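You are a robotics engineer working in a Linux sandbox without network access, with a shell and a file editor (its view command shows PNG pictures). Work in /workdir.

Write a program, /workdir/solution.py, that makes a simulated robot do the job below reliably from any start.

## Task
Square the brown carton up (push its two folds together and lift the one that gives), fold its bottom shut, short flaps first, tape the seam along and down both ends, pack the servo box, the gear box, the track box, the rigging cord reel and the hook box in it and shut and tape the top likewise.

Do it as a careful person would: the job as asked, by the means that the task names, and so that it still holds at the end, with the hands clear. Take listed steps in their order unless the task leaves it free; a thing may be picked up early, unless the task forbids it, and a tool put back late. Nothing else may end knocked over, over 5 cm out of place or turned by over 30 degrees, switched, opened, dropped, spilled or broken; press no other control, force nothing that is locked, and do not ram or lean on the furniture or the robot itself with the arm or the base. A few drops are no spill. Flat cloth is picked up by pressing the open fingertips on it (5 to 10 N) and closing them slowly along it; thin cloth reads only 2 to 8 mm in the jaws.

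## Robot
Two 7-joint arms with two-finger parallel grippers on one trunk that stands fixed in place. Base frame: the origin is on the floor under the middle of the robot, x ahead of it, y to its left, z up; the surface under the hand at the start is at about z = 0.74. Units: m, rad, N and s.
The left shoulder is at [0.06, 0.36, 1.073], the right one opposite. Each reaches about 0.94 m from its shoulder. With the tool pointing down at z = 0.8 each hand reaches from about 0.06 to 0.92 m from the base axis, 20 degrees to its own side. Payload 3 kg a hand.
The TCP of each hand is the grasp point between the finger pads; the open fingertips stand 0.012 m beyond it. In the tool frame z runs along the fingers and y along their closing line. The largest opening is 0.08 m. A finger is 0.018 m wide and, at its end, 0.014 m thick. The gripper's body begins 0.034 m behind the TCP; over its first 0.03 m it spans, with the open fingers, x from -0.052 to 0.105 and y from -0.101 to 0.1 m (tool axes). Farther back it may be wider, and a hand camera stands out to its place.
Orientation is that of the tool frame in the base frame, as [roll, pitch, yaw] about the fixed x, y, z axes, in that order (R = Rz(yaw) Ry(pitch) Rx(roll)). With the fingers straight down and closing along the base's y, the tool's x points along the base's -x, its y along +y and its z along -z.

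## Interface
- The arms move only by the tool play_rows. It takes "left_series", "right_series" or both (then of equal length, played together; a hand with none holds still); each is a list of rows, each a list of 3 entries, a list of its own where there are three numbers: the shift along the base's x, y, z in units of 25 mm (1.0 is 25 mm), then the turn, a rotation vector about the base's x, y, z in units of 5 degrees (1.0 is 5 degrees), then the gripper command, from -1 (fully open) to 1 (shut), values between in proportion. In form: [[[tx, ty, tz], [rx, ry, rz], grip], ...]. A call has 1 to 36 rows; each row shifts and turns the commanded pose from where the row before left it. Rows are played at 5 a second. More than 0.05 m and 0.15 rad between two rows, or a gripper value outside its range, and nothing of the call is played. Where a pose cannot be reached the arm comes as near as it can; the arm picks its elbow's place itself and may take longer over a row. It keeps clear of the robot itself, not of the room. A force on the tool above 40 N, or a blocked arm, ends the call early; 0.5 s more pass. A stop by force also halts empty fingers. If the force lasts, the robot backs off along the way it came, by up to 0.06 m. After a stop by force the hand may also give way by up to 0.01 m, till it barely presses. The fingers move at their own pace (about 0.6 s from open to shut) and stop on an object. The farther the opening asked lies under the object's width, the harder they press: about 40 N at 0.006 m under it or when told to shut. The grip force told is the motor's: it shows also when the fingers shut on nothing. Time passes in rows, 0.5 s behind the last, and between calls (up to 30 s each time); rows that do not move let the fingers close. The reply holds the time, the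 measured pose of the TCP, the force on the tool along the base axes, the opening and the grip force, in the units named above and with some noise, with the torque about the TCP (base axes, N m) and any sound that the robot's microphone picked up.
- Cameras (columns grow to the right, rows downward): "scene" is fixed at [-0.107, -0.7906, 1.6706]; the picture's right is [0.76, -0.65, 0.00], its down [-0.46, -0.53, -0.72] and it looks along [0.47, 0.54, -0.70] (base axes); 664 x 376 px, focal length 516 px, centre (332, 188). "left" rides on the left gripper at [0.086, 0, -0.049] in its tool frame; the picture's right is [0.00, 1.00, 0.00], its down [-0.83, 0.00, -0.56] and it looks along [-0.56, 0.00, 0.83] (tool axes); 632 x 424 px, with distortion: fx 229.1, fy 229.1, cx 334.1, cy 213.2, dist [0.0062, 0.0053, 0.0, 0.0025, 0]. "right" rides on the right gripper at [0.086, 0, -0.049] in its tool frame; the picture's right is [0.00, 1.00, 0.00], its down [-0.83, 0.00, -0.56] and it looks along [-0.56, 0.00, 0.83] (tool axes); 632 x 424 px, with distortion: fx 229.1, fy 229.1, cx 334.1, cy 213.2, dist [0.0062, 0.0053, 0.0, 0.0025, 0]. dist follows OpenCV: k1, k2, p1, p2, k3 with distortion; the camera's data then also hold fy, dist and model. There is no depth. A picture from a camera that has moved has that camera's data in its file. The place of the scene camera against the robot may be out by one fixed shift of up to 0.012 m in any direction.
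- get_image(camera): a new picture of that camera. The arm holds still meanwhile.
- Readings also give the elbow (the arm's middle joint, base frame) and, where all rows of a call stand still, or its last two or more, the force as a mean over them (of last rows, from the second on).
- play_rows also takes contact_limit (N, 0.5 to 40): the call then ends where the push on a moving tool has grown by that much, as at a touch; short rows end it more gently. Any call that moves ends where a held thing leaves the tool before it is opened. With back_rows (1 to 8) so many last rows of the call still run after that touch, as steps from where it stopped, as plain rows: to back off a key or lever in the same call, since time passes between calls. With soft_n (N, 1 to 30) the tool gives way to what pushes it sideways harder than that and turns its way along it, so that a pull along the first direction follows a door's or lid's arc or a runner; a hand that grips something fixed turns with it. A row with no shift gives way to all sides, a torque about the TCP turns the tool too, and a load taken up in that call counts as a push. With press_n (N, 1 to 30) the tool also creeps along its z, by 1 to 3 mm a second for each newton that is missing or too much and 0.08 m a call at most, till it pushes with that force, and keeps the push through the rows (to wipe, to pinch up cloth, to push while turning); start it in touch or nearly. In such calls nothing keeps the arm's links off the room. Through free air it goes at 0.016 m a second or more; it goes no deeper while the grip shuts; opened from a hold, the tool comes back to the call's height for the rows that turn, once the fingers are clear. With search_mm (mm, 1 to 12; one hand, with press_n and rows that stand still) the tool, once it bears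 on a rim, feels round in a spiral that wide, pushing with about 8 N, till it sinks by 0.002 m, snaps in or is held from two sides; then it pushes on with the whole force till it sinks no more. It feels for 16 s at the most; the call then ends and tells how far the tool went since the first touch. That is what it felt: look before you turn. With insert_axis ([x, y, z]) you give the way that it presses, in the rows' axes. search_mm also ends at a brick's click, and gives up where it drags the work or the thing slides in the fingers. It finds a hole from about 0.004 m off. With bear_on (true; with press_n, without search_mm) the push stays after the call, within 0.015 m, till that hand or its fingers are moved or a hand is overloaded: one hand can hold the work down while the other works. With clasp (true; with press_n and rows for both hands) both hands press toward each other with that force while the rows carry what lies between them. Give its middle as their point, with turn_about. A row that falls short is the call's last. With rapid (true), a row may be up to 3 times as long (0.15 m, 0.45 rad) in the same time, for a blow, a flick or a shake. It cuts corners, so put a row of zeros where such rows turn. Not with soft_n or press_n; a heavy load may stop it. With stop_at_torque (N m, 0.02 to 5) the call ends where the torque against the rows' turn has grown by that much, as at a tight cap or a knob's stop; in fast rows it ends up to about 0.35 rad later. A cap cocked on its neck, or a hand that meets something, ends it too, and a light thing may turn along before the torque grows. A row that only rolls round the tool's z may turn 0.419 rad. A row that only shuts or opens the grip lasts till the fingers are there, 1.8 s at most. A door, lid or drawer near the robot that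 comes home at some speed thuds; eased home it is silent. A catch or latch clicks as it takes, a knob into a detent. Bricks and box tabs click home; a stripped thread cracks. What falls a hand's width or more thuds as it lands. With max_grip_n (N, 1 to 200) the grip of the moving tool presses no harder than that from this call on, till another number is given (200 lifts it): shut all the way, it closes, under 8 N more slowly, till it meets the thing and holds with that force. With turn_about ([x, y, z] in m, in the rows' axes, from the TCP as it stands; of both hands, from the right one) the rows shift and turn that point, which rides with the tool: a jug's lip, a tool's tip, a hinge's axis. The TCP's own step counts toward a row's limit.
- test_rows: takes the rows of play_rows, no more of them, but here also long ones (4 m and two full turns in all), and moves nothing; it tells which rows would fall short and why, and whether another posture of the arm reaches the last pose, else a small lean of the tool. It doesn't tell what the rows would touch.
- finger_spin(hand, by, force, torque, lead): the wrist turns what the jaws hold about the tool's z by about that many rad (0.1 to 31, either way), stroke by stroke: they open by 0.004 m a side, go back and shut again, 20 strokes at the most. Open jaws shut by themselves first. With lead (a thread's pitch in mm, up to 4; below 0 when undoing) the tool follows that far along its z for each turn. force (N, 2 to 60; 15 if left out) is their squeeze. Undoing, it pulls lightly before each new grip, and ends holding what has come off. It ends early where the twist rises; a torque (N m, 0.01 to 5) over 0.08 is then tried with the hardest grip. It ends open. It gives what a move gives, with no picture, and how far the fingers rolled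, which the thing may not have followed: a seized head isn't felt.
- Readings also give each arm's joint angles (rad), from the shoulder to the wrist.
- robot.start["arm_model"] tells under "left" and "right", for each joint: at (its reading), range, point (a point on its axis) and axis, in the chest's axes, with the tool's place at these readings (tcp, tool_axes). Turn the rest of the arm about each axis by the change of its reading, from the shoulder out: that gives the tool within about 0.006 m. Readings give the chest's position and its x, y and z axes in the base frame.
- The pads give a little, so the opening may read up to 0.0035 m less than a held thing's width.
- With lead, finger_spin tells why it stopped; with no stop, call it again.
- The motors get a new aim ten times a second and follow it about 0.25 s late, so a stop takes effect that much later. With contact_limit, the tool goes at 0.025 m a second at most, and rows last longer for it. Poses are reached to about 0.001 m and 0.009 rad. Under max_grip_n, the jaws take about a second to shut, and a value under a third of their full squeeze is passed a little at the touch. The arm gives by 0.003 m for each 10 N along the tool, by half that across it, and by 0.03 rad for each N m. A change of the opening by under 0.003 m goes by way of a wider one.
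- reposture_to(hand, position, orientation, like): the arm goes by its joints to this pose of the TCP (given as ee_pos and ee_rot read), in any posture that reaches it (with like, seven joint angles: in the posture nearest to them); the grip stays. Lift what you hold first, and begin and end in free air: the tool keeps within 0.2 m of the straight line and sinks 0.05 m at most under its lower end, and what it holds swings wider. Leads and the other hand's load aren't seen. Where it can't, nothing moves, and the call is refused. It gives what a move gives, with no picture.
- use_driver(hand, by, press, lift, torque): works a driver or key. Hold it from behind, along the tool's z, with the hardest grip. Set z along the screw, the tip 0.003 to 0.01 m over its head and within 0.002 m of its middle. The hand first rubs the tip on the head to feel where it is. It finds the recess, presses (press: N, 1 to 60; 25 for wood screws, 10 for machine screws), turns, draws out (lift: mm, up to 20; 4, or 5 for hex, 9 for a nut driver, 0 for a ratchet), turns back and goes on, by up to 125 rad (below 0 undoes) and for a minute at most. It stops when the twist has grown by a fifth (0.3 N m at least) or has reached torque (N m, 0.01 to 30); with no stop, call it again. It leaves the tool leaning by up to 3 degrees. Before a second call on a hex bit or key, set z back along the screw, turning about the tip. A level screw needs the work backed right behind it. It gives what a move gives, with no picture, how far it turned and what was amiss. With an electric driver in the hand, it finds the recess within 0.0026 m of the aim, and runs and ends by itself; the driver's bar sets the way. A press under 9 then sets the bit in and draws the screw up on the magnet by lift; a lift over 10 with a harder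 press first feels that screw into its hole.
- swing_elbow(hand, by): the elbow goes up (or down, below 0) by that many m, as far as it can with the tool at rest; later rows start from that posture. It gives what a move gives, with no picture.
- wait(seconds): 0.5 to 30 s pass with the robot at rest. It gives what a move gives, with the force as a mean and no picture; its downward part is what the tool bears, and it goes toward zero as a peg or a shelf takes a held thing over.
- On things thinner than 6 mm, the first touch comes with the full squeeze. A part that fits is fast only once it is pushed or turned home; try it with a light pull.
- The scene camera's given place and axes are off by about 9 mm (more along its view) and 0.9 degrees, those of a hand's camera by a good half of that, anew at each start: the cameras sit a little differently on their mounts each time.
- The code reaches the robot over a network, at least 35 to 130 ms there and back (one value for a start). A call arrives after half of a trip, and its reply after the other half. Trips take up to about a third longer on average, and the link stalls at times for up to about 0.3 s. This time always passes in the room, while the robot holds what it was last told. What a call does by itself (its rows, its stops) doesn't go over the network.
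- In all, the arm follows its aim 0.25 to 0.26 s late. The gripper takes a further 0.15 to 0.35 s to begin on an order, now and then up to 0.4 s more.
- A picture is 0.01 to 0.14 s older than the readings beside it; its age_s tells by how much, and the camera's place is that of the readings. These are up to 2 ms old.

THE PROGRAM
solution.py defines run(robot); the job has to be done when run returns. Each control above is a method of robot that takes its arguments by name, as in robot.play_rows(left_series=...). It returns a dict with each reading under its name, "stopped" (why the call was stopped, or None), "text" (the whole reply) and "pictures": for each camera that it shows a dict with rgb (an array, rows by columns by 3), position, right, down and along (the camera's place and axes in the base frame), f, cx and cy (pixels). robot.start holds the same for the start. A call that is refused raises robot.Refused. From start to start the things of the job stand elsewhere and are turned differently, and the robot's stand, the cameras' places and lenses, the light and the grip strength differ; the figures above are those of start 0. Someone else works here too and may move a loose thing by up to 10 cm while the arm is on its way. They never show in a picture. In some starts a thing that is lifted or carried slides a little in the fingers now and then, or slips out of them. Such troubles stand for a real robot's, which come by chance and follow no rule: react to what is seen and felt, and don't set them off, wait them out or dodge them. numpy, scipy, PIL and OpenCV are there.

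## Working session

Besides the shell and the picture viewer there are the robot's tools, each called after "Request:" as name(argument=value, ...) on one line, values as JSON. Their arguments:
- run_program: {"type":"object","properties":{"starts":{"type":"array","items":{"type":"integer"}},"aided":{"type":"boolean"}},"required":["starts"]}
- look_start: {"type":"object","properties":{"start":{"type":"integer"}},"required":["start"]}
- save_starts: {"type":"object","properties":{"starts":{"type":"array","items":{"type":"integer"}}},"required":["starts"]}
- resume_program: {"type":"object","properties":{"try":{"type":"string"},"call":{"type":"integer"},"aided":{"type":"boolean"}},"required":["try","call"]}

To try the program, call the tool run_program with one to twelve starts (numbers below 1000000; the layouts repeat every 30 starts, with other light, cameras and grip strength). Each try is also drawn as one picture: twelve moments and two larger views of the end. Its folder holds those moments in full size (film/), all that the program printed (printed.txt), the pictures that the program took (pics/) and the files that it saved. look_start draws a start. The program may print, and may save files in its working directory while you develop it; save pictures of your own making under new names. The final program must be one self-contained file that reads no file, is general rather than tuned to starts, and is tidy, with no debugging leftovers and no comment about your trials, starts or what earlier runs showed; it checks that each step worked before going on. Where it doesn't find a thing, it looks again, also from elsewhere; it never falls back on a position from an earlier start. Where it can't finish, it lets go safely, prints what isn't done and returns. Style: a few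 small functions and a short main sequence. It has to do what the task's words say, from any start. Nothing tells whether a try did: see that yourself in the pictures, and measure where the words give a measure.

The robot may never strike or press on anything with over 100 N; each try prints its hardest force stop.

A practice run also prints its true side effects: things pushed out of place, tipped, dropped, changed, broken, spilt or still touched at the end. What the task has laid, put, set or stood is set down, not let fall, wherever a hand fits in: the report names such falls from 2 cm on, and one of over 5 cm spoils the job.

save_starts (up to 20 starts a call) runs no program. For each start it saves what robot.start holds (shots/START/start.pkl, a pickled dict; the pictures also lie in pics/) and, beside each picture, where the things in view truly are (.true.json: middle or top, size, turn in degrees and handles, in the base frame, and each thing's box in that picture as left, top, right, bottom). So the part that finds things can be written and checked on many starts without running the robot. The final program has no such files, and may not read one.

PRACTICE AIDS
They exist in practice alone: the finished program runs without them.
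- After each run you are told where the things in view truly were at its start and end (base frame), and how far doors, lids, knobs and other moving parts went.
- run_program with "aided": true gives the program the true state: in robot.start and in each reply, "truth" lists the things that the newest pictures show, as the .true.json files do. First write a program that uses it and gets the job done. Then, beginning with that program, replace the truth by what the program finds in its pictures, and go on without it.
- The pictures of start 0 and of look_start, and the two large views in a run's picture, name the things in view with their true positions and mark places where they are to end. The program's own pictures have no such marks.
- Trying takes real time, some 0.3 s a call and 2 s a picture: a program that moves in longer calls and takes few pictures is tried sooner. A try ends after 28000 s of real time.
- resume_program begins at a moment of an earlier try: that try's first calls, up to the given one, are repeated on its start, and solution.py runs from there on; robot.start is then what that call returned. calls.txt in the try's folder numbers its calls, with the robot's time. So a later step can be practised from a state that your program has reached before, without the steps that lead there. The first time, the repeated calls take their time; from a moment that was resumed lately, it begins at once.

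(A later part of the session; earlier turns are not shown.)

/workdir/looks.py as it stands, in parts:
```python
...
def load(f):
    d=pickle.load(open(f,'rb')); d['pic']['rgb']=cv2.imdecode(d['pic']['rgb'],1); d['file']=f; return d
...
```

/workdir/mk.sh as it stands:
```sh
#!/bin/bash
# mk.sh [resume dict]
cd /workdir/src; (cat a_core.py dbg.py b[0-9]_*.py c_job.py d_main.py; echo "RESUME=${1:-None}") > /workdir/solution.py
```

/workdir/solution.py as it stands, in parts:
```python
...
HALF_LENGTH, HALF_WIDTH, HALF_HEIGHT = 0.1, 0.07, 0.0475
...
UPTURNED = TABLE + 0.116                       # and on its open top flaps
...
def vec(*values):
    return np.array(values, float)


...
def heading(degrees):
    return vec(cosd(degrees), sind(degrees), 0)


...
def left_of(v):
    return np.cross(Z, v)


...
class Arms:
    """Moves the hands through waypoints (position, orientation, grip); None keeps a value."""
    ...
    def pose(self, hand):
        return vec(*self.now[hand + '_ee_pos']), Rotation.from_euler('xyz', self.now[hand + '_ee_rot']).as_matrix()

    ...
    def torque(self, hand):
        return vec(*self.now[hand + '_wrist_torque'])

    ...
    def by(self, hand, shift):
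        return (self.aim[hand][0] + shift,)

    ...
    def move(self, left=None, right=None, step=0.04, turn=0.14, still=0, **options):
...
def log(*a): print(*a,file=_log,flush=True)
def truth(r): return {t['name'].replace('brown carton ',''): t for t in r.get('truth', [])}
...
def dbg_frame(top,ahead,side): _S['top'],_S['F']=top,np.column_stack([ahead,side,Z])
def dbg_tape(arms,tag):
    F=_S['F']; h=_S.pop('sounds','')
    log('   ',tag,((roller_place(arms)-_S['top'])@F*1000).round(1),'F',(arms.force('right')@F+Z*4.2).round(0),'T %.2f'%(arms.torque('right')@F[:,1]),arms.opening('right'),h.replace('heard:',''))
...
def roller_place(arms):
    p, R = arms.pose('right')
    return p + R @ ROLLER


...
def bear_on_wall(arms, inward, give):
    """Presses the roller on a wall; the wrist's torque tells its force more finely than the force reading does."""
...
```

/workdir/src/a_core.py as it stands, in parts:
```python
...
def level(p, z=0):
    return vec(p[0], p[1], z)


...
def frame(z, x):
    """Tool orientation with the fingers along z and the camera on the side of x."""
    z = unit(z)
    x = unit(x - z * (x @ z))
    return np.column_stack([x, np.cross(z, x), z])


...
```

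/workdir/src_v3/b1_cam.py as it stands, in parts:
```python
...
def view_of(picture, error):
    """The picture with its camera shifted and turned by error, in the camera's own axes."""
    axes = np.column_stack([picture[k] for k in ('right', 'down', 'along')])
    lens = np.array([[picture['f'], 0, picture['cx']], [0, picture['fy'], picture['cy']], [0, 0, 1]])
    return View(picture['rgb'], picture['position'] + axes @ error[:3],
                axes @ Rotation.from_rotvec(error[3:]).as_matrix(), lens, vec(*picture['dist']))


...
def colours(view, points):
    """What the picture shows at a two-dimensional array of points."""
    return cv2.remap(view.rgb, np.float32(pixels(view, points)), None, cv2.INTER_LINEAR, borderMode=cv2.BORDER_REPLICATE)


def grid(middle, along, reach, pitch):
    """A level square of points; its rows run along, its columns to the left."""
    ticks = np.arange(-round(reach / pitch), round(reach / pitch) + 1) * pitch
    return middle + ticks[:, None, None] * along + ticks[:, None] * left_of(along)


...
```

```bash
cd /workdir && cat dryjob.py; cat tr.py; cat p.sh; ls runs | tail -22; for d in runs/047*; do echo == $d; grep -nE "bear|far|top |corner|near|lean|away|MISHAP|astride|sideways" $d/log.txt | cut -c1-170; done
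```

```text
require=lambda *a:0
dbg_tape=dbg_frame=dbg_things=dbg_picture=dbg_found=dbg_log=lambda *a:0
dbg_steps=lambda j,s:s
print=lambda *a:0
def bear_on_wall(arms,inward,give): arms.move(right=[arms.by('right',inward*.008)]); return True
holds_gun=holds_good=lambda a:True
view_of=mount_error=lambda *a:0
def job(F,T):
    F.get_image=lambda camera:dict(pictures={camera:None}); F.Refused=KeyError
    k=T['back wall']; C=vec(*k['pivot'][:2],TABLE); u=unit(vec(*k['centre'][:2],TABLE)-C)
    def fc(view,guesses): return Carton(C+u*.24,u,'flat') if guesses[0].state=='flat' else guesses[0]
    def fo(view,colour,outline,guess):
        if colour=='white': return Thing(level(vec(*T['leaflet']['centre'])-X*.0965,TABLE),X)
        g=T['red tape gun']; v=heading(g['yaw']); return Thing(vec(*g['centre']),v*np.sign(v[0]))
    def fg(view,good,near,reach): F.goods=False; F.phase='T'; return Thing(level(T[good.name]['centre'],BOARD),Y)
    globals().update(find_carton=fc,find_outline=fo,find_good=fg)
    cl=Arms.clamping
    def clamping(s):
        import inspect; f=inspect.stack(0)[1]
        return 10 if f.function!='square_up' or f.lineno>SQ else 30
    Arms.clamping=clamping
    run(F)
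import pickle,numpy as np
from scipy.spatial.transform import Rotation as Rot
np.set_printoptions(precision=2,suppress=True,linewidth=200)
def trace(run):
    f=open('/workdir/runs/%s/trace.pkl'%run,'rb'); o=[]
    while True:
        try: o.append(pickle.load(f))
        except EOFError: return o
#!/bin/bash
# p.sh [run-prefix] [sed]
r=${1:-$(ls /workdir/runs | tail -1 | cut -c1-3)}
for d in /workdir/runs/$r*; do echo "== $d $(tail -1 $d/calls.txt)"; cat $(find $d -name log.txt) | sed -E "$2"; done; date
044_start22
044_start26
044_start28
044_start9
045_start12
045_start14
046_start0
046_start12
046_start14
046_start20
046_start22
046_start24
046_start26
046_start9
047_start0
047_start22
047_start24
047_start9
048_start9
049_start9
050_start9
051_start24
== runs/047_start0
34:[astride] t=344 [0.459, -0.054, 0.856] -156.0 90 bB=85 fB=85 L [-0. -0. 11.] R [-0. -0. -4.]
35:    bear 2.4 [-116.8    0.5  -48.7] F [-2. -1.  0.] T -0.36 0.0218 
36:    bear 4.3 [-116.5    0.4  -48.5] F [-4. -1.  0.] T -0.74 0.0218 
37:    far [-115.5    0.6   -2.5] F [-4. -0.  0.] T -0.60 0.0218  rip, rip
38:    top [-72.2  -0.9  13.2] F [-1. -0.  8.] T -0.08 0.0218  rip rip
39:    top [83.5 -1.7 13.1] F [-1. -0.  7.] T -0.23 0.0218  rip, rip, rip, rip, rip rip
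40:[sideways] t=377 [0.458, -0.053, 0.856] -156.0 90  L [-3. -0.  6.] R [ 1. -0.  4.]
41:    top [100.3  -0.6  12.3] F [3. 0. 8.] T 0.37 0.0218 
42:  TXT t=385 ["right hand out of reach, approached as far as the arm can: row 23 (row 23: the arm would meet the robot's body; short by 0.006 m and 0.035 rad)"]
44:  TXT t=393 ["stopped in row 19 (right hand): the force on the tool changed by as much as was asked; the commanded pose now lies on the row's line, as far along as the
46:[MISHAP a hand fell short] t=395 [0.46, -0.053, 0.856] -155.0 90  L [0. 0. 1.] R [-0.  0.  0.]
54:[astride] t=453 [0.46, -0.054, 0.856] -155.0 90  L [-0.  1.  9.] R [ 0. -0. -4.]
55:    bear 2.7 [-117.6    2.   -50.2] F [-3.  1. -0.] T -0.40 0.0221  snap
56:    bear 3.9 [-116.8    2.2  -50.2] F [-3.  0. -1.] T -0.62 0.0221 
57:    bear 4.3 [-117.1    2.   -50.5] F [-4. -0.  0.] T -0.71 0.0221 
58:    far [-115.9    1.6   -4.4] F [-3.  0. -0.] T -0.52 0.0221  rip
60:    top [-71.5  -0.1  13.3] F [-1.  1.  8.] T -0.04 0.0221  snap, rip rip
61:    top [82.6  0.5 13.2] F [-1.  1.  8.] T -0.24 0.0221  rip, rip, rip, rip, rip rip
62:[sideways] t=488 [0.46, -0.054, 0.856] -156.0 90  L [-2. -0.  9.] R [ 0. -1.  4.]
63:    top [101.7   0.7  11.8] F [2. 1. 5.] T 0.50 0.0221 
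64:  TXT t=495 ["right hand out of reach, approached as far as the arm can: row 23 (row 23: the arm would meet the robot's body; short by 0.005 m and 0.017 rad)"]
67:[MISHAP a hand fell short] t=506 [0.46, -0.053, 0.856] -155.0 90  L [-2. -0.  9.] R [-0. -0. -0.]
78:[astride] t=568 [0.461, -0.054, 0.856] -156.0 90  L [-1.  1. 12.] R [ 0. -0. -4.]
79:    bear 3.3 [-118.4   -1.   -48.4] F [-3.  0.  0.] T -0.51 0.0223  snap
80:    bear 4.7 [-117.8   -1.1  -48.8] F [-5.  0.  0.] T -0.77 0.0223 
81:    far [-117.    -0.4   -3.1] F [-3.  0.  0.] T -0.61 0.0223  rip, rip
82:    top [-73.3  -1.4  13.1] F [-1. -1. 10.] T -0.09 0.0223  rip rip
83:    top [84.1  0.9 13.2] F [-1.  1.  8.] T -0.21 0.0223  rip, rip, rip, rip, rip rip
84:[sideways] t=602 [0.46, -0.054, 0.856] -156.0 90  L [-3. -0. 10.] R [1. 0. 4.]
85:    top [101.2   1.2  11.1] F [2. 0. 4.] T 0.45 0.0223 
86:  TXT t=610 ["right hand out of reach, approached as far as the arm can: row 23 (row 23: the arm would meet the robot's body; short by 0.004 m and 0.017 rad)"]
89:[MISHAP a hand fell short] t=620 [0.461, -0.054, 0.856] -156.0 90  L [-2.  0. 10.] R [-0. -0. -0.]
102:[MISHAP the carton is taped and not taped] t=689 [0.46, -0.054, 0.856] -156.0 90  L [-0. -0. -0.] R [ 0. -0. -0.]
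== runs/047_start22
34:[astride] t=339 [0.514, -0.108, 0.856] -155.0 90 bB=85 fB=85 L [-0.  0. 11.] R [ 0.  0. -4.]
35:    bear 1.6 [-115.    -0.2  -48.7] F [-1. -1. -0.] T -0.17 0.0218 
36:    bear 3.9 [-114.5   -0.6  -49.2] F [-4. -1.  0.] T -0.60 0.0218 
37:    bear 4.5 [-114.1   -0.5  -48.7] F [-5.  1. -0.] T -0.73 0.0218 
38:    far [-113.2   -0.1   -2.8] F [-3. -0.  0.] T -0.58 0.0218  rip, rip
39:    top [-72.6   1.3  11.7] F [-1. -0.  8.] T -0.09 0.0218  rip rip
40:    top [84.4  0.6 11.7] F [-1. -0.  8.] T -0.23 0.0218  rip, rip, rip, rip, rip rip
41:[sideways] t=374 [0.514, -0.108, 0.856] -155.0 90  L [-2.  0.  5.] R [ 0. -0.  4.]
42:    top [95.2 -1.2 11.7] F [-1. -0.  8.] T -0.29 0.0218 
43:    corner [119.2   0.   -7.6] F [ 0.  0. -0.] T 0.30 0.0218 
44:    bear 0.4 [115.9   0.2  -8.4] F [1. 0. 0.] T 0.36 0.0218 
45:    bear 2.6 [114.9  -0.5 -10.3] F [ 2. -0.  1.] T 0.67 0.0218 
46:    bear 3.9 [113.3   0.1 -10.2] F [ 3.  0. -1.] T 0.84 0.0218 
47:    bear 3.8 [113.4  -0.4 -10.4] F [ 4.  0. -1.] T 0.83 0.0218  rip
48:    bear 4.2 [112.7  -0.7  -9.8] F [ 4. -1.  0.] T 0.89 0.0218 
49:    near [111.2  -0.5 -47.6] F [ 2. -0.  1.] T 0.49 0.0218  rip
51:    lean 41 [111.6  -0.7 -48.1] F [ 3. -0.  0.] T 0.73 0.0218  snap
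52:    away [  -1.3 -220.3   99.9] F [0. 1. 0.] T 0.27 0.0218 
88:[MISHAP the track box has been moved] t=558 [0.537, -0.11, 0.787] 0.0 90  L [-0. -0.  0.] R [-0. -0. -0.]
136:[astride] t=872 [0.508, -0.105, 0.787] 26.0 90 bT=88 L [ 1.  1. 11.] R [-0.  0. -4.]
137:    bear -0.0 [-115.4    0.9  -48.6] F [-0.  1.  0.] T 0.09 0.0219  thud thud thud thud
138:    bear 3.7 [-114.8    0.8  -48.1] F [-4.  0.  0.] T -0.64 0.0219  rip
139:    bear 4.2 [-114.3    0.5  -48.4] F [-5.  0.  1.] T -0.73 0.0219 
141:    far [-113.4   -0.3   -2.5] F [-4. -1.  0.] T -0.63 0.0219  snap, rip, rip
142:    top [-67.4   0.8  11.7] F [-1. -0.  8.] T -0.04 0.0219  rip rip
143:    top [84.8 -1.6 11.8] F [-1.  1.  7.] T -0.26 0.0219  rip, rip, rip, rip, rip
144:[sideways] t=908 [0.508, -0.105, 0.787] 26.0 90  L [-4.  2.  6.] R [ 0. -0.  4.]
145:    top [97.  -0.4 11.8] F [-2. -0.  8.] T -0.28 0.0219  rip
146:    corner [120.5   0.   -8.3] F [-0. -0.  0.] T 0.29 0.0219 
147:    bear 0.5 [117.1   0.9  -8.6] F [ 0. -1.  0.] T 0.36 0.0219 
148:    bear 3.2 [116.2   0.5 -10.1] F [ 3. -0.  1.] T 0.74 0.0219 
149:    bear 3.6 [116.    0.4 -10.4] F [3. 0. 0.] T 0.80 0.0219 
150:    bear 3.8 [114.9  -0.1 -10.7] F [ 5. -0.  1.] T 0.82 0.0219  rip
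151:    near [114.4  -0.6 -49.4] F [ 4. -2.  1.] T 0.75 0.0219  rip, snap, rip
153:    lean 41 [114.9  -1.  -48.9] F [ 5. -0.  0.] T 0.79 0.0219  snap
154:    away [   1.3 -218.7   98.9] F [-0. -1. -0.] T 0.26 0.0219 
== runs/047_start24
33:[astride] t=342 [0.452, -0.048, 0.856] -156.0 90 bB=87 fB=87 L [ 0. -1. 11.] R [ 0.  0. -4.]
34:    bear 2.5 [-116.6   -0.   -49.5] F [-2.  0.  0.] T -0.38 0.0217 
35:    bear 3.8 [-115.5    0.   -48.9] F [-4. -1.  0.] T -0.63 0.0217 
36:    bear 4.1 [-114.7    0.1  -49.1] F [-4.  1.  1.] T -0.69 0.0217 
37:    far [-113.5   -0.5   -3.1] F [-5. -0. -0.] T -0.65 0.0217  rip
38:    top [-71.6   0.2  12.7] F [-1.  0.  8.] T -0.08 0.0218  rip rip
39:    top [85.8 -1.8 12.4] F [-0. -1.  9.] T -0.24 0.0218  rip, rip, rip, rip, rip rip
40:[sideways] t=376 [0.452, -0.048, 0.856] -156.0 90  L [-2. -1.  6.] R [ 0. -1.  4.]
41:    top [98.  -0.8 12.3] F [-1.  1.  9.] T -0.09 0.0218 
42:  TXT t=384 ["right hand out of reach, approached as far as the arm can: row 23 (row 23: the arm would meet the robot's body; short by 0.006 m and 0.035 rad)"]
43:  TXT t=385 ["right hand out of reach, approached as far as the arm can: row 2 (row 2: the arm would meet the robot's body; short by 0.024 m and 0.0 rad)"]
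44:[MISHAP a hand fell short] t=385 [0.453, -0.049, 0.856] -156.0 90  L [-0. -0.  6.] R [ 1. -1. -3.]
53:[MISHAP the tape gun has been moved] t=418 [0.452, -0.048, 0.856] -155.0 90  L [ 0. -1.  1.] R [ 0. -0. -0.]
57:[MISHAP the tape gun has been moved] t=443 [0.452, -0.048, 0.856] -155.0 90  L [-1.  0. -0.] R [ 0.  1. -1.]
59:[MISHAP the carton is taped and not taped] t=453 [0.452, -0.048, 0.856] -155.0 90  L [-0. -0.  0.] R [ 0.  0. -0.]
== runs/047_start9
37:[astride] t=343 [0.458, -0.149, 0.856] -156.0 90 bB=88 fB=88 L [ 1. -0. 11.] R [-0.  0. -4.]
38:    bear 0.9 [-116.4   -2.6  -48.2] F [-1. -0. -0.] T -0.07 0.0223 
39:    bear 4.3 [-115.4   -2.3  -47.2] F [-5.  0. -0.] T -0.72 0.0223  rip
40:    far [-114.    -2.7   -1.7] F [-4. -0.  2.] T -0.65 0.0223  rip, rip
41:    top [-71.8   0.8  10.7] F [1. 1. 8.] T 0.08 0.0223  rip rip
42:    top [84.7 -3.2 10.9] F [-2.  1.  9.] T -0.19 0.0223  rip, rip, rip, rip, rip rip
43:[sideways] t=378 [0.458, -0.149, 0.856] -156.0 90  L [-1.  1.  6.] R [0. 0. 4.]
44:    top [97.  -1.3 11.2] F [-0. -0.  8.] T -0.15 0.0223 
45:    corner [120.1  -0.4  -8.9] F [-0.  0.  0.] T 0.25 0.0223 
46:    bear 0.5 [116.8  -0.5  -8.2] F [-1. -0.  0.] T 0.32 0.0223 
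47:    bear 1.9 [114.   -0.1  -9. ] F [1. 0. 0.] T 0.51 0.0223 
48:    bear 3.0 [113.6  -0.3  -9.5] F [ 2.  0. -0.] T 0.67 0.0223 
49:    bear 4.5 [112.6   0.3 -10.9] F [ 3.  0. -1.] T 0.88 0.0223  rip
50:    near [111.5   1.  -49.7] F [ 2.  0. -0.] T 0.78 0.0223  rip
52:    lean 41 [112.6   0.9 -49.2] F [6. 0. 2.] T 0.79 0.0223  snap
53:    away [   1.7 -221.2  100.4] F [ 1.  0. -0.] T 0.31 0.0223 
132:[astride] t=844 [0.454, -0.15, 0.787] 25.0 90 bT=85 fT=86 L [ 1. -1. 11.] R [ 0.  0. -4.]
133:    bear 2.5 [-117.3   -1.   -46.5] F [-3.  0.  1.] T -0.39 0.0218  thud thud thud thud thud
134:    bear 4.1 [-116.5   -0.9  -45.9] F [-5. -0. -0.] T -0.70 0.0218  rip
135:    far [-113.9   -1.2    0.2] F [-3. -0.  2.] T -0.41 0.0218  rip
136:    top [-71.4   0.2  10.9] F [-1.  1. 10.] T -0.12 0.0218  rip rip
137:    top [84.9 -0.  11.1] F [-1. -0.  7.] T -0.25 0.0218  rip, rip, rip, rip, rip rip
138:[sideways] t=878 [0.454, -0.15, 0.787] 25.0 90  L [-2. -0.  6.] R [-0.  0.  4.]
139:    top [95.8  0.1 11.2] F [-0. -1.  8.] T -0.28 0.0218 
140:    corner [120.   -0.2  -7.2] F [-0.  0.  0.] T 0.29 0.0218 
141:    bear 0.3 [116.2  -0.4  -7.2] F [0. 1. 0.] T 0.34 0.0218 
142:    bear 1.4 [113.8  -1.1  -8.4] F [ 1.  0. -1.] T 0.49 0.0218 
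143:    bear 2.9 [113.   -0.8  -9. ] F [4. 0. 1.] T 0.70 0.0218 
144:    bear 3.7 [112.2  -0.7 -10.4] F [ 4.  1. -1.] T 0.81 0.0218  rip
145:    bear 4.2 [112.   -0.6 -10. ] F [ 3. -0.  0.] T 0.88 0.0218 
146:    near [110.8  -0.2 -49.5] F [4. 0. 0.] T 0.77 0.022  rip, rip, snap, rip
148:    lean 41 [111.3  -0.8 -47.9] F [4. 0. 1.] T 0.74 0.022  snap
149:    away [   0.2 -222.1   99.3] F [ 0. -0.  0.] T 0.26 0.0221 
150:  TXT t=914 ["stopped in row 19 (right hand): the force on the tool changed by as much as was asked; the commanded pose now lies on the row's line, as far along as th
```

```bash
cd /workdir && for d in runs/048* runs/049* runs/050*; do echo == $d; grep -vE "LOOK|posture|CAL" $d/log.txt | cut -c1-150 | head -90; done
```

```text
== runs/048_start9
[ 0.4863 -0.2143  0.787 ] [0.8988 0.4384 0.    ]
== runs/049_start9
[ 0.4882 -0.2128  0.856 ] [ 0.9063  0.4226 -0.    ]
== runs/050_start9
[gun 0.0226 11N] t=821 [0.453, -0.15, 0.787] 25.0 90  L [-0. -0.  0.] R [0. 0. 0.]
[astride] t=841 [0.453, -0.15, 0.787] 25.0 90  L [ 1.  1. 11.] R [-0.  0. -4.]
    bear 0.9 [-117.2   13.6  -48.8] F [-1. -0.  0.] T -0.05 0.0219 
    bear 4.8 [-115.9   13.5  -48.7] F [-5.  1.  1.] T -0.81 0.0219 
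    up [-115.5   13.7  -43.8] F [-4. -0. -1.] T -0.71 0.0219 
    up [-115.3   12.6  -38.6] F [-5. -0.  0.] T -0.80 0.0219  rip
    up [-115.6   12.6  -33.8] F [-4.  0. -0.] T -0.71 0.0219 
    up [-115.4   13.6  -28.5] F [-4.  1.  0.] T -0.72 0.0219 
    up [-115.3   13.3  -23.2] F [-5.  0.  0.] T -0.68 0.0219 
    up [-115.3   13.   -18.6] F [-4. -0.  0.] T -0.65 0.0219  rip
    up [-115.4   12.9  -13.5] F [-4.  0. -0.] T -0.65 0.0219 
    up [-115.2   13.    -7.5] F [-5.  1. -0.] T -0.72 0.0219 
    up [-114.7   12.7   -2.8] F [-4. -0.  2.] T -0.64 0.0219 
    far [-114.7   12.7   -2.8] F [-4. -0.  2.] T -0.64 0.0219 
    top [-71.5  12.2  11.2] F [-1.  1.  7.] T -0.06 0.0219  rip
    top [85.5 10.4 11.4] F [-0. -1.  7.] T -0.23 0.0219  rip, rip, rip, rip, rip rip
[sideways] t=879 [0.452, -0.15, 0.787] 25.0 90  L [-2.  3. 10.] R [1. 0. 4.]
    top [95.8 11.9 11.4] F [-2. -1.  8.] T -0.30 0.0219 
    corner [120.8   9.9  -7.7] F [ 0. -0.  0.] T 0.32 0.0219 
    bear -0.1 [115.8  11.4  -6.7] F [-0.  1.  0.] T 0.31 0.0219 
    bear 2.5 [114.7  11.8  -8.9] F [4. 0. 2.] T 0.67 0.0219 
    bear 4.1 [114.   11.4  -9.7] F [3. 1. 0.] T 0.89 0.0219  rip
    dn [113.6  10.7 -13.7] F [ 3. -1.  0.] T 0.82 0.0219 
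    dn [113.7  11.3 -17.4] F [4. 0. 1.] T 0.79 0.0219 
    dn [113.6  10.9 -21.4] F [4. 0. 0.] T 0.84 0.0219  rip
    dn [113.4  11.3 -25.5] F [ 4. -0.  0.] T 0.85 0.0219 
    dn [113.4  11.3 -30. ] F [4. 0. 1.] T 0.84 0.0219 
    dn [113.3  11.5 -33. ] F [ 4. -0.  1.] T 0.74 0.0219 
    dn [113.3  11.7 -37. ] F [ 3.  1. -1.] T 0.69 0.0216 
    dn [113.4  11.  -41.6] F [ 3. -0.  1.] T 0.79 0.0216  rip
    dn [112.9  10.9 -45.5] F [4. 1. 0.] T 0.76 0.0216 
  TXT t=901 ['heard: snap, rip']
    dn [113.2  11.3 -50.1] F [5. 1. 1.] T 0.81 0.0216  snap, rip
    near [113.2  11.3 -50.1] F [5. 1. 1.] T 0.81 0.0216 
  TXT t=905 ['heard: snap']
    lean 41 [113.6  11.3 -48.7] F [4. 0. 1.] T 0.81 0.0216  snap
    away [   0.7 -222.   100.2] F [ 0. -0. -0.] T 0.26 0.0222 
[gun down] t=921 [0.453, -0.15, 0.787] 25.0 90 89.9 L [0. 0. 0.] R [-1.  0. -1.]
[ 0.4832 -0.2148  0.787 ] [0.9063 0.4226 0.    ]
```

```bash
cd /workdir && cat looks.py; ls runs/048_start9 runs/049_start9 runs/050_start9 runs/051_start24; python3 - <<'E'
import pickle,cv2,numpy as np,glob
ims=[]
for r in ['048_start9','049_start9','050_start9','051_start24']:
    fs=sorted(glob.glob(f'runs/{r}/look*.pkl'))[-2:]
    row=[]
    for f in fs:
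        d=pickle.load(open(f,'rb')); im=cv2.imdecode(d['pic']['rgb'],1)[:,:,::-1]
        row.append(im[:330])
    ims.append(np.hstack(row))
cv2.imwrite('v/a.png',np.vstack(ims))
E
```

```text
import pickle,glob,cv2,numpy as np
def load(f):
    d=pickle.load(open(f,'rb')); d['pic']['rgb']=cv2.imdecode(d['pic']['rgb'],1); d['file']=f; return d
def every(pat='*'):
    for f in sorted(glob.glob('/workdir/runs/%s/look*.pkl'%pat)): yield load(f)
runs/048_start9:
calls.txt
film
film.png
log.txt
look01.pkl
look02.pkl
pics
printed.txt
solution.py
trace.pkl

runs/049_start9:
calls.txt
film
film.png
log.txt
look01.pkl
look02.pkl
pics
printed.txt
solution.py
trace.pkl

runs/050_start9:
calls.txt
film
film.png
log.txt
look01.pkl
look02.pkl
look03.pkl
look04.pkl
look05.pkl
look06.pkl
look07.pkl
pics
printed.txt
solution.py
trace.pkl

runs/051_start24:
calls.txt
film
film.png
log.txt
look01.pkl
look02.pkl
pics
printed.txt
solution.py
trace.pkl
```

View /workdir/v/a.png

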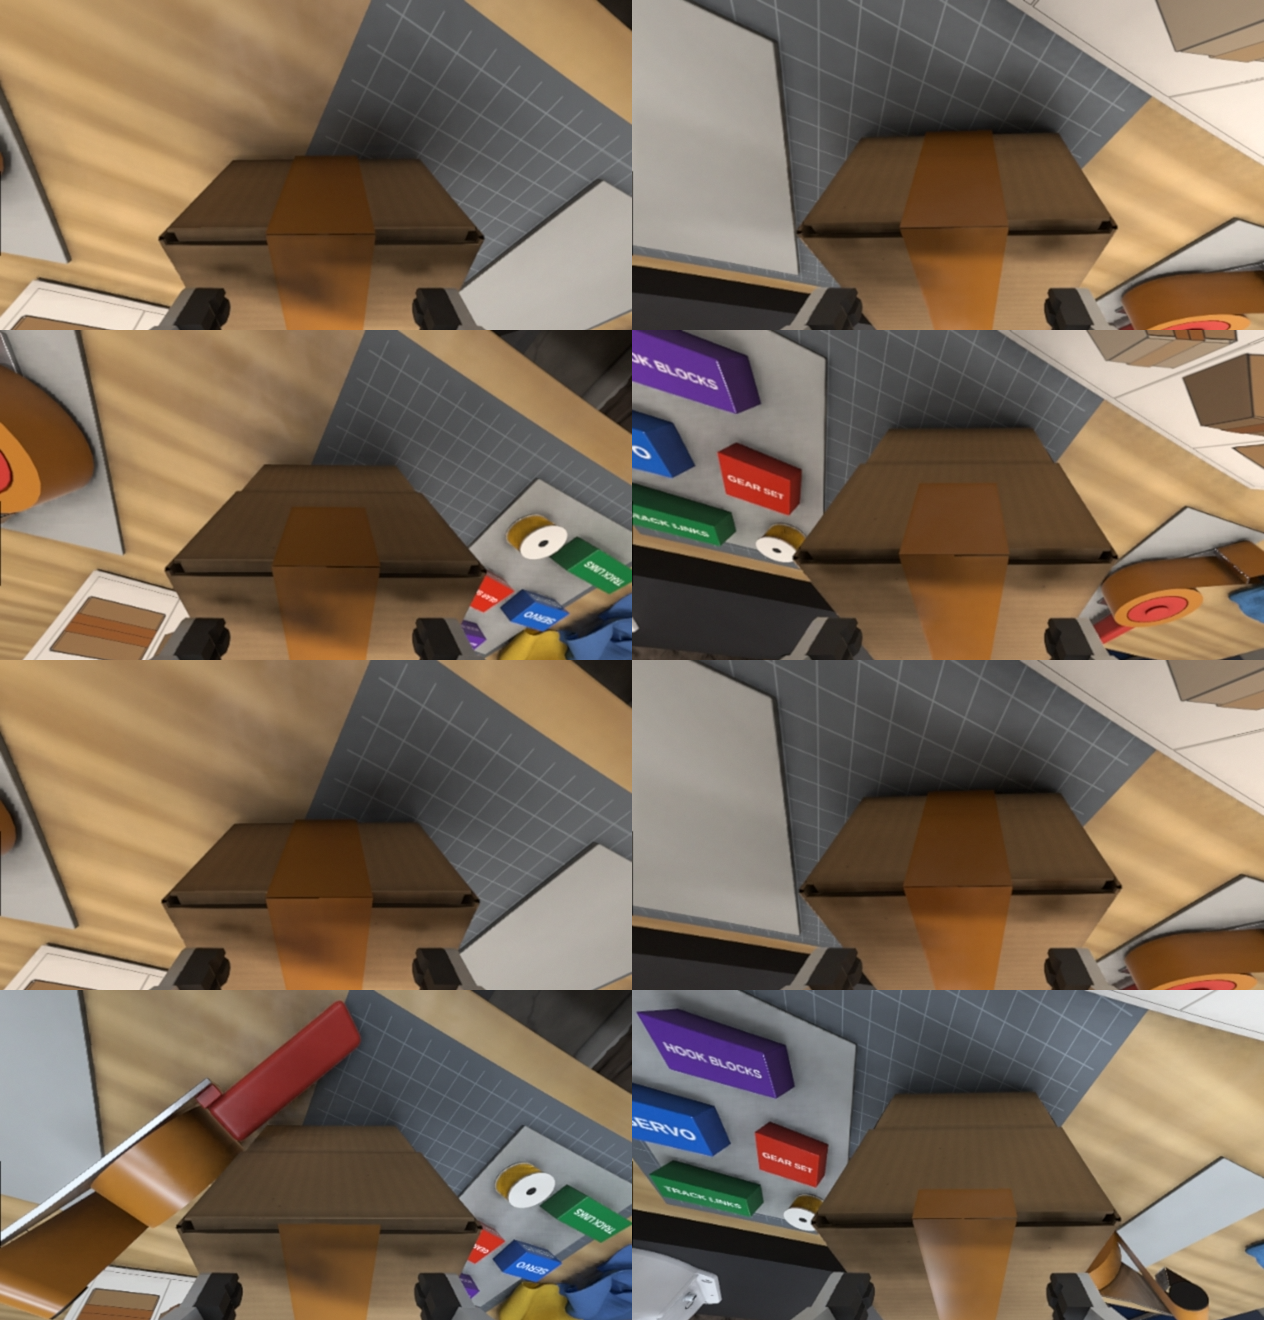

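```bash
cd /workdir && sed -n 24,40p runs/047_start24/log.txt | cut -c1-200; awk '$0 ~ / 3[34][0-9]\.| 35[0-9]\./' runs/047_start24/calls.txt | cut -c1-160 | head -20; cat t_wall.py | head -60; cat gn.py | head -40
```

```text
[pinch 0.0030] t=235 [0.41, -0.125, 0.856] -91.0 90 89.1 L [ 0. -0. -0.] R [ 0. -0.  0.]
LOOK15 t=248 r half 0.480 -0.111 24 err -3.4 0.1 -0.7 | half 1.68, half 0.84 bW=92 lB=81 lW=88 rB=81 rW=88
  posture t=260 [ 0.19 -0.07  0.11] [ 0.11 -0.13 -0.27]
[folded] t=285 [0.452, -0.047, 0.856] -156.0 90 bB=85 fB=77 L [ 0. -4. 11.] R [-1.  2.  8.]
LOOK16 t=298 r roof 0.481 -0.112 24 err -1.0 1.2 0.0 | roof 1.90, half 0.89 bB=48 fB=44 lB=86 rB=87
LOOK17 t=310 r tape gun 0.459 -0.436 -1 err -0.4 -0.0 -0.2 | red 1.91 
LOOK18 t=313 r tape gun 0.452 -0.435 -1 err -6.7 0.6 0.3 | red 1.58 
[gun 0.0220 12N] t=322 [0.452, -0.047, 0.856] -156.0 90 89.6 L [ 0.  0. -0.] R [0. 0. 0.]
LOOK19 t=332 l roof 0.481 -0.113 24 err -0.6 0.6 0.4 | roof 1.86 bB=48 fB=44 lB=86 rB=87
[astride] t=342 [0.452, -0.048, 0.856] -156.0 90 bB=87 fB=87 L [ 0. -1. 11.] R [ 0.  0. -4.]
    bear 2.5 [-116.6   -0.   -49.5] F [-2.  0.  0.] T -0.38 0.0217 
    bear 3.8 [-115.5    0.   -48.9] F [-4. -1.  0.] T -0.63 0.0217 
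    bear 4.1 [-114.7    0.1  -49.1] F [-4.  1.  1.] T -0.69 0.0217 
    far [-113.5   -0.5   -3.1] F [-5. -0. -0.] T -0.65 0.0217  rip
    top [-71.6   0.2  12.7] F [-1.  0.  8.] T -0.08 0.0218  rip rip
    top [85.8 -1.8 12.4] F [-0. -1.  9.] T -0.24 0.0218  rip, rip, rip, rip, rip rip
[sideways] t=376 [0.452, -0.048, 0.856] -156.0 90  L [-2. -1.  6.] R [ 0. -1.  4.]
120 331.8 s play_rows
121 331.9 s get_image
122 338.3 s play_rows
123 341.5 s play_rows
124 345.3 s play_rows
125 346.7 s play_rows
126 347.7 s play_rows
127 348.7 s play_rows
128 351.3 s play_rows
129 354.3 s play_rows
130 356.9 s play_rows
131 358.6 s play_rows
132 359.8 s play_rows
def run(robot):
    arms = Arms(robot); arms.grip['right']=1
    c,u=vec(0.49,-0.116,0.856),heading(25)
    top, ahead, side = c + Z * UPRIGHT, -u, np.cross(Z, u)
    F=np.column_stack([ahead, side, Z])
    def roller():
        p, R = arms.pose('right'); return p + R @ ROLLER
    def show(tag):
        T=truth(arms.now)
        log(tag,((roller()-top)@F).round(4),'F',(arms.force('right')@F+[0,0,4.2]).round(1),'T',(vec(*arms.now['right_wrist_torque'])@F).round(2),arms.opening('right'),arms.now['right_finger_force'],arms.heard, T.get('brown carton',{}).get('centre'))
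    for i in range(14):
        arms.move(right=[arms.by('right',ahead*.0015)], still=1); show('in %.1f'%(1.5*i+1.5))
    arms.move(right=[arms.by('right',-ahead*.021)], still=1); show('out')
    for i in range(7):
        arms.move(right=[arms.by('right',ahead*.002)], still=1); show('in %.1f'%(2*i+2))
    for i in range(5):
        arms.move(right=[arms.by('right',Z*.01)], step=.005); show('up')
def gun(b,tag,cam=None):
    if cam: b.pic(cam)
    T=truth(b.seen if cam else b.last); g=T.get('red tape gun',{})
    log('[%s] t=%.1f'%(tag,b.last['time']),g.get('centre'),'F',b.last['right_force'],'T',b.last['right_wrist_torque'],b.last['right_opening'],'roller',(b.pos('right')+b.ori('right')@ROLLER).round(4))
    for n in T:
        if 'tape' in n and 'gun' not in n: log('   ',T[n])
    return g
ROLLER=V(-.1915,-.032,-.002)
def gunpose(p,t,lean):
    gx=-Z*cosd(lean)-t*sind(lean); gy=-t*cosd(lean)+Z*sind(lean)
    R=np.column_stack([-gx,gy,-np.cross(gx,gy)])
    return (p-R@ROLLER,R)
def look_from(c,target,up):
    """tool pose that puts the hand camera at c, looking at target; up = picture's up"""
    a=unit(target-c); d=unit(-up+a*np.dot(up,a)); r=np.cross(d,a)
    R=np.column_stack([r,d,a])@np.column_stack([V(0,1,0),unit(V(-.83,0,-.56)),unit(V(-.56,0,.83))]).T
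    return (c-R@V(.086,0,-.049),R)
def take_gun(b):
    b.go(right=[(V(.42,-.46,1.0),DOWN)])
    b.pic('right'); g=truth(b.seen)['red tape gun']; c=V(*g['centre']); R=rot(Z,g['yaw'])
    p=c+R@V(-.05,-.016,-.002)
    b.go(right=[(p+Z*.08,R@DOWN,-.2),(p,)],v=.02)
    b.go(right=[(None,None,1)],still=5)
    b.go(right=b.by('right',Z*.03),v=.01); b.go(right=b.by('right',Z*.25),v=.03)
    return p,R@DOWN
```

```bash
cd /workdir && cat > t_far.py <<'E'
def run(robot):
    arms=Arms(robot); arms.grip['right']=1
    c,u=vec(0.481,-0.113,UPTURNED),heading(24.4)
    top,ahead,side=c+Z*HALF_HEIGHT,-u,left_of(u); dbg_frame(top,ahead,side)
    lever=np.cross(roller_place(arms)-arms.pose('right')[0],-ahead); free=arms.torque('right')
    def show(t):
        T=truth(arms.now); g=T.get('red tape gun',{})
        dbg_tape(arms,t+' %.1f'%((arms.torque('right')-free)@lever/(lever@lever))); log('        ',g.get('centre'),g.get('tilt'),T.get('brown carton',{}).get('centre'),T.get('brown carton',{}).get('tilt'),arms.now['right_finger_force'])
    show('start')
    bear_on_wall(arms,ahead,.0014)
    for i in range(15):
        arms.move(right=[arms.by('right',Z*.003)],step=.005); show('up')
E
cat > mt.sh <<'E'
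#!/bin/bash
cd /workdir; ./mk.sh; cat $1 >> solution.py
E
chmod +x mt.sh; ./mt.sh t_far.py; head -3 runs/047_start24/calls.txt
```

```text
1 2.2 s play_rows
2 4.8 s play_rows
3 4.9 s get_image
```

Request:
resume_program(try="047_start24", call=124, aided=true)

```text
start 24: the program ran to its end; ended at 366 s after 19 calls; force stops 0; side effects: kit carton back bottom is still touched; kit carton front bottom is still touched; parcel gun is still touched; picture: runs/052_start24/film.png
truly, at the start (base frame, m): brown carton middle [0.506, -0.093, 0.742], turned -104.0 degrees; servo box middle [0.452, 0.184, 0.759], turned -87.0 degrees; brown carton inside top [0.468, -0.083, 0.813], turned -104.0 degrees; gear box middle [0.451, 0.084, 0.758], turned -96.0 degrees; track box middle [0.362, 0.178, 0.76], turned -94.0 degrees; rigging cord reel middle [0.361, 0.076, 0.76], turned 89.0 degrees; hook box middle [0.539, 0.118, 0.761], turned -85.0 degrees; yellow duster middle [0.585, 0.359, 0.756]; brown carton back wall middle [0.472, -0.229, 0.751], turned to 178.0 degrees (shut 90.0, open 0.0); brown carton back top flap middle [0.551, -0.249, 0.751], turned to 0.0 degrees (shut 90.0, open 0.0); brown carton right wall middle [0.464, -0.258, 0.744], turned to 2.0 degrees (shut 90.0, open 0.0); blue bench towel middle [0.445, 0.39, 0.756]; brown carton back bottom flap middle [0.393, -0.209, 0.751], turned to 0.0 degrees (shut 90.0, open 0.0); brown carton right top flap middle [0.539, -0.277, 0.744], turned to -0.0 degrees (shut 90.0, open 0.0); brown carton right bottom flap middle [0.389, -0.239, 0.744], turned to -0.0 degrees (shut 90.0, open 0.0); leaflet middle [0.75, -0.175, 0.873], turned -90.0 degrees
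truly, at the end (base frame, m): brown carton middle [0.452, -0.047, 0.857], turned -155.0 degrees; servo box middle [0.452, 0.184, 0.759], turned -87.0 degrees; brown carton inside top [0.482, -0.112, 0.896], turned -155.0 degrees; gear box middle [0.451, 0.084, 0.758], turned -96.0 degrees; track box middle [0.362, 0.178, 0.76], turned -94.0 degrees; rigging cord reel middle [0.361, 0.076, 0.76], turned 89.0 degrees; hook box middle [0.539, 0.118, 0.761], turned -85.0 degrees; brown carton right bottom flap middle [0.421, -0.14, 0.899], turned to 89.6 degrees (shut 90.0, open 0.0); brown carton right wall middle [0.389, -0.155, 0.856], turned to 89.7 degrees (shut 90.0, open 0.0); red tape gun middle [0.617, -0.052, 1.046], turned 19.0 degrees; brown carton back bottom flap middle [0.496, -0.145, 0.904], turned to 88.2 degrees (shut 90.0, open 0.0); brown carton front bottom flap middle [0.467, -0.079, 0.903], turned to 88.4 degrees (shut 90.0, open 0.0); brown carton back wall middle [0.511, -0.178, 0.857], turned to 90.3 degrees (shut 90.0, open 0.0); brown carton left bottom flap middle [0.542, -0.085, 0.899], turned to 89.6 degrees (shut 90.0, open 0.0); brown carton right top flap middle [0.389, -0.154, 0.779], turned to -0.0 degrees (shut 90.0, open 0.0); brown carton back top flap middle [0.511, -0.178, 0.776], turned to 0.4 degrees (shut 90.0, open 0.0)
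truly, parts that move: brown carton back wall turns from 90 (shut) to 0 (open) degrees: 178 at the start, 45 to 178 on the way, 90.3 at the end; brown carton back top flap turns from 90 (shut) to 0 (open) degrees: 0 at the start, -0.3 to 0.9 on the way, 0.4 at the end; brown carton right wall turns from 90 (shut) to 0 (open) degrees: 2 at the start, 2 to 135 on the way, 89.7 at the end; brown carton back bottom flap turns from 90 (shut) to 0 (open) degrees: 0 at the start, -0.1 to 88.2 on the way, 88.2 at the end; brown carton right top flap turns from 90 (shut) to 0 (open) degrees: -0 at the start, -0 to -0 on the way, -0 at the end; brown carton right bottom flap turns from 90 (shut) to 0 (open) degrees: -0 at the start, -0 to 134 on the way, 89.6 at the end; brown carton left bottom flap turns from 90 (shut) to 0 (open) degrees: 0 at the start, 0 to 134.6 on the way, 89.6 at the end; brown carton left wall turns from 90 (shut) to 0 (open) degrees: 2 at the start, 2 to 135 on the way, 89.5 at the end
```

```bash
cd /workdir && ./p.sh
```

```text
== /workdir/runs/052_start24 143 365.6 s play_rows
    start 0.0 [-120.5   -0.8  -48.7] F [0. 0. 0.] T 0.08 0.0219 
         [0.625, -0.048, 1.0] 89 [0.453, -0.047, 0.856] 90 26.2
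    bear 2.6 [-117.7    0.1  -49.6] F [-2.  0.  1.] T -0.43 0.0216 
    bear 3.7 [-116.9    0.   -49.3] F [-4.  1.  1.] T -0.64 0.0216 
    bear 3.9 [-116.2   -0.2  -49.6] F [-4.  0.  0.] T -0.67 0.0216 
    bear 4.1 [-115.6   -0.5  -49.9] F [-6.  0. -0.] T -0.72 0.0218 
    up 3.3 [-115.1   -0.7  -46.7] F [-3.  0. -1.] T -0.56 0.0218 
         [0.618, -0.052, 1.003] 89 [0.452, -0.047, 0.857] 90 26.2
    up 3.5 [-114.5   -1.   -43. ] F [-4.  0.  0.] T -0.59 0.0218  rip
         [0.617, -0.052, 1.006] 89 [0.452, -0.047, 0.857] 90 26.2
    up 3.7 [-114.5   -0.9  -40.3] F [-3. -0. -0.] T -0.64 0.0218 
         [0.617, -0.052, 1.009] 89 [0.452, -0.047, 0.857] 90 25.7
    up 3.2 [-114.8   -1.   -37.3] F [-3.  0.  0.] T -0.54 0.0218 
         [0.617, -0.052, 1.012] 89 [0.452, -0.047, 0.857] 90 25.7
    up 3.6 [-114.5   -1.2  -34.2] F [-4.  0.  0.] T -0.61 0.0218 
         [0.617, -0.052, 1.015] 89 [0.452, -0.047, 0.857] 90 25.9
    up 3.1 [-114.4   -0.4  -31. ] F [-4. -1. -1.] T -0.52 0.0218  rip
         [0.617, -0.052, 1.019] 89 [0.452, -0.047, 0.857] 90 25.8
    up 3.6 [-114.3   -0.4  -28.8] F [-4. -0. -1.] T -0.62 0.0218 
         [0.617, -0.052, 1.021] 89 [0.452, -0.047, 0.857] 90 25.7
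    up 3.3 [-114.6   -0.9  -25.5] F [-4.  0. -1.] T -0.56 0.0218 
         [0.617, -0.052, 1.024] 89 [0.452, -0.047, 0.857] 90 26.2
    up 3.5 [-114.3   -0.3  -21.5] F [-4.  1.  0.] T -0.60 0.0218 
         [0.617, -0.052, 1.028] 89 [0.452, -0.047, 0.857] 90 25.7
    up 3.5 [-114.2   -0.2  -19.4] F [-4.  0. -0.] T -0.59 0.0218 
         [0.617, -0.052, 1.03] 89 [0.452, -0.047, 0.857] 90 26.0
    up 3.7 [-114.2   -0.3  -15.7] F [-3. -0.  0.] T -0.64 0.0218 
         [0.617, -0.052, 1.034] 89 [0.452, -0.047, 0.857] 90 26.6
    up 3.5 [-114.    -0.6  -13.3] F [-4.  0. -0.] T -0.60 0.0218 
         [0.617, -0.052, 1.036] 89 [0.452, -0.047, 0.857] 90 25.3
    up 3.5 [-113.8   -0.9  -10.3] F [-5.  1.  0.] T -0.59 0.0218 
         [0.617, -0.052, 1.039] 89 [0.452, -0.047, 0.857] 90 26.3
    up 3.5 [-114.1   -1.1   -7.1] F [-3. -0. -0.] T -0.59 0.0218 
         [0.617, -0.052, 1.042] 89 [0.452, -0.047, 0.857] 90 26.0
    up 3.6 [-114.1   -0.4   -4.1] F [-4.  0.  0.] T -0.62 0.0218 
         [0.617, -0.052, 1.046] 89 [0.452, -0.047, 0.857] 90 26.0
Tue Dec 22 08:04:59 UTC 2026
```

```bash
cd /workdir && cat > t.py <<'E'
import looks,cv2,numpy as np
G={}; exec(open('src/a_core.py').read()+open('src/b1_cam.py').read(),G); globals().update(G)
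d=looks.load('runs/047_start24/look17.pkl'); v=view_of(d['pic'],d['error']); g=d['T']['red tape gun']; print(g)
c=vec(*g['centre']); u=heading(g['yaw'])
ims=[]
for z in (0.752,0.80):
    P=grid(level(c,z),u,.2,.0005); im=colours(v,P)[::-1,::-1,::-1].copy()
    R=frame(-Z,-u); p=c-u*.05-left_of(u)*.016+R@vec(-.1915,-.032,-.001)
    q=(400-int((p-c)@left_of(u)/.0005),400-int((p-c)@u/.0005)); cv2.circle(im,q,25,(0,255,0),1); ims.append(im[:,200:650])
cv2.imwrite('v/a.png',np.hstack(ims))
E
python3 t.py; ls runs/052_start24/film
```

```text
{'name': 'red tape gun', 'centre': [0.459, -0.436, 0.775], 'size': [0.307, 0.125, 0.058], 'yaw': -1.0, 'tilt': 0, 'foot_top_z': [0.746, 0.804], 'handles': [[0.365, -0.451, 0.775]]}
00_0s.png
01_24s.png
02_49s.png
03_74s.png
04_91s.png
05_108s.png
06_137s.png
07_165s.png
08_210s.png
09_262s.png
10_311s.png
11_366s.png
```

View /workdir/v/a.png

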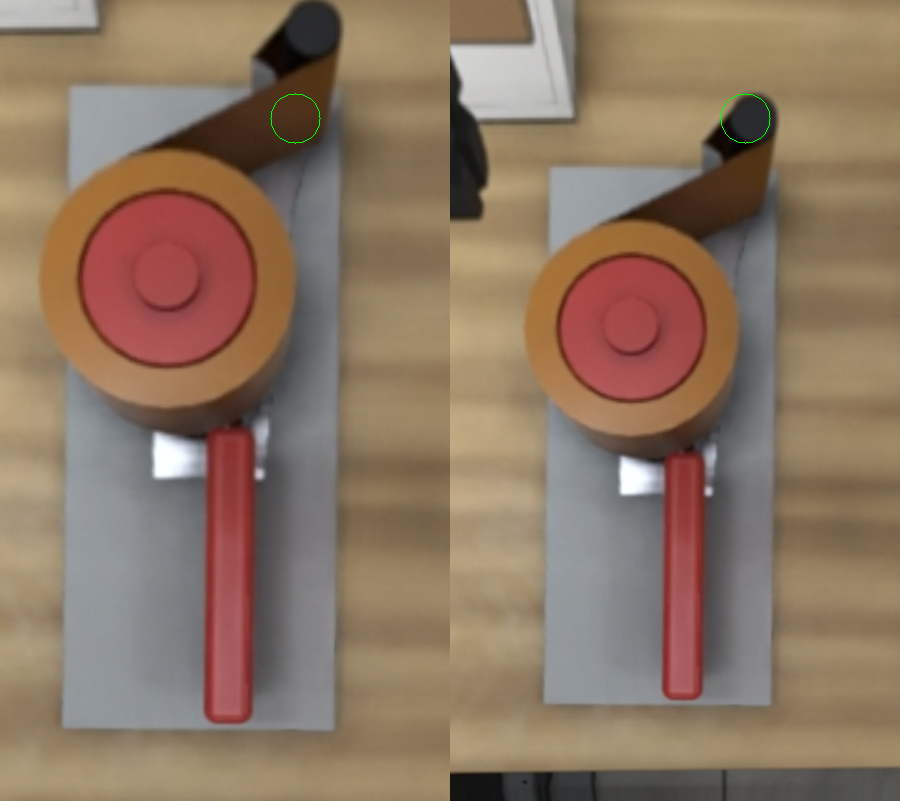

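```bash
cd /workdir && cat > t_far.py <<'E'
def run(robot):
    arms=Arms(robot); arms.grip['right']=1
    c,u=vec(0.481,-0.113,UPTURNED),heading(24.4)
    top,ahead,side=c+Z*HALF_HEIGHT,-u,left_of(u); dbg_frame(top,ahead,side)
    arms.move(right=[arms.by('right',Z*.004)],step=.005,still=2)
    lever=np.cross(roller_place(arms)-arms.pose('right')[0],-ahead); free=arms.torque('right')
    F=lambda:(arms.torque('right')-free)@lever/(lever@lever)
    def show(t):
        T=truth(arms.now); g=T.get('red tape gun',{})
        dbg_tape(arms,t+' %.1f '%F()+str(g.get('centre'))+str(g.get('yaw'))+str(T.get('brown carton',{}).get('centre')))
    show('start')
    for i in range(14):
        arms.move(right=[arms.by('right',ahead*.0015)],step=.005,still=1); show('in')
        if F()>6.3: break
    for i in range(14):
        arms.move(right=[arms.by('right',Z*.003)],step=.005); show('up')
E
./mt.sh t_far.py
```

```text
(no output)
```

Request:
resume_program(try="047_start24", call=124, aided=true)

```text
start 24: the program ran to its end; ended at 375 s after 29 calls; force stops 0; side effects: kit carton back bottom is still touched; kit carton front bottom is still touched; parcel gun is still touched; picture: runs/053_start24/film.png
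truly, at the start (base frame, m): brown carton middle [0.506, -0.093, 0.742], turned -104.0 degrees; servo box middle [0.452, 0.184, 0.759], turned -87.0 degrees; brown carton inside top [0.468, -0.083, 0.813], turned -104.0 degrees; gear box middle [0.451, 0.084, 0.758], turned -96.0 degrees; track box middle [0.362, 0.178, 0.76], turned -94.0 degrees; rigging cord reel middle [0.361, 0.076, 0.76], turned 89.0 degrees; hook box middle [0.539, 0.118, 0.761], turned -85.0 degrees; yellow duster middle [0.585, 0.359, 0.756]; brown carton back wall middle [0.472, -0.229, 0.751], turned to 178.0 degrees (shut 90.0, open 0.0); brown carton back top flap middle [0.551, -0.249, 0.751], turned to 0.0 degrees (shut 90.0, open 0.0); brown carton right wall middle [0.464, -0.258, 0.744], turned to 2.0 degrees (shut 90.0, open 0.0); blue bench towel middle [0.445, 0.39, 0.756]; brown carton back bottom flap middle [0.393, -0.209, 0.751], turned to 0.0 degrees (shut 90.0, open 0.0); brown carton right top flap middle [0.539, -0.277, 0.744], turned to -0.0 degrees (shut 90.0, open 0.0); brown carton right bottom flap middle [0.389, -0.239, 0.744], turned to -0.0 degrees (shut 90.0, open 0.0); leaflet middle [0.75, -0.175, 0.873], turned -90.0 degrees
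truly, at the end (base frame, m): brown carton middle [0.452, -0.047, 0.857], turned -155.0 degrees; servo box middle [0.452, 0.184, 0.759], turned -87.0 degrees; brown carton inside top [0.481, -0.112, 0.897], turned -155.0 degrees; gear box middle [0.451, 0.084, 0.758], turned -96.0 degrees; track box middle [0.362, 0.178, 0.76], turned -94.0 degrees; rigging cord reel middle [0.361, 0.076, 0.76], turned 89.0 degrees; brown carton right bottom flap middle [0.421, -0.14, 0.899], turned to 89.6 degrees (shut 90.0, open 0.0); brown carton right wall middle [0.389, -0.155, 0.856], turned to 89.7 degrees (shut 90.0, open 0.0); red tape gun middle [0.61, -0.055, 1.047], turned 20.0 degrees; brown carton back bottom flap middle [0.496, -0.146, 0.904], turned to 88.3 degrees (shut 90.0, open 0.0); brown carton front bottom flap middle [0.466, -0.08, 0.904], turned to 88.5 degrees (shut 90.0, open 0.0); brown carton back wall middle [0.511, -0.178, 0.857], turned to 90.4 degrees (shut 90.0, open 0.0); brown carton left bottom flap middle [0.541, -0.085, 0.9], turned to 89.6 degrees (shut 90.0, open 0.0); brown carton right top flap middle [0.389, -0.155, 0.779], turned to -0.0 degrees (shut 90.0, open 0.0); brown carton back top flap middle [0.511, -0.177, 0.776], turned to 0.4 degrees (shut 90.0, open 0.0); brown carton left wall middle [0.574, -0.07, 0.858], turned to 89.7 degrees (shut 90.0, open 0.0)
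truly, parts that move: brown carton back wall turns from 90 (shut) to 0 (open) degrees: 178 at the start, 90.3 to 178 on the way, 90.4 at the end; brown carton back top flap turns from 90 (shut) to 0 (open) degrees: 0 at the start, 0 to 0.4 on the way, 0.4 at the end; brown carton right wall turns from 90 (shut) to 0 (open) degrees: 2 at the start, 2 to 89.7 on the way, 89.7 at the end; brown carton back bottom flap turns from 90 (shut) to 0 (open) degrees: 0 at the start, 0 to 88.3 on the way, 88.3 at the end; brown carton right top flap turns from 90 (shut) to 0 (open) degrees: -0 at the start, -0 to -0 on the way, -0 at the end; brown carton right bottom flap turns from 90 (shut) to 0 (open) degrees: -0 at the start, -0 to 89.6 on the way, 89.6 at the end; brown carton front bottom flap turns from 90 (shut) to 0 (open) degrees: 88.2 at the start, 88.2 to 88.5 on the way, 88.5 at the end; brown carton left bottom flap turns from 90 (shut) to 0 (open) degrees: 89.6 at the start, 89.6 to 89.6 on the way, 89.6 at the end
```

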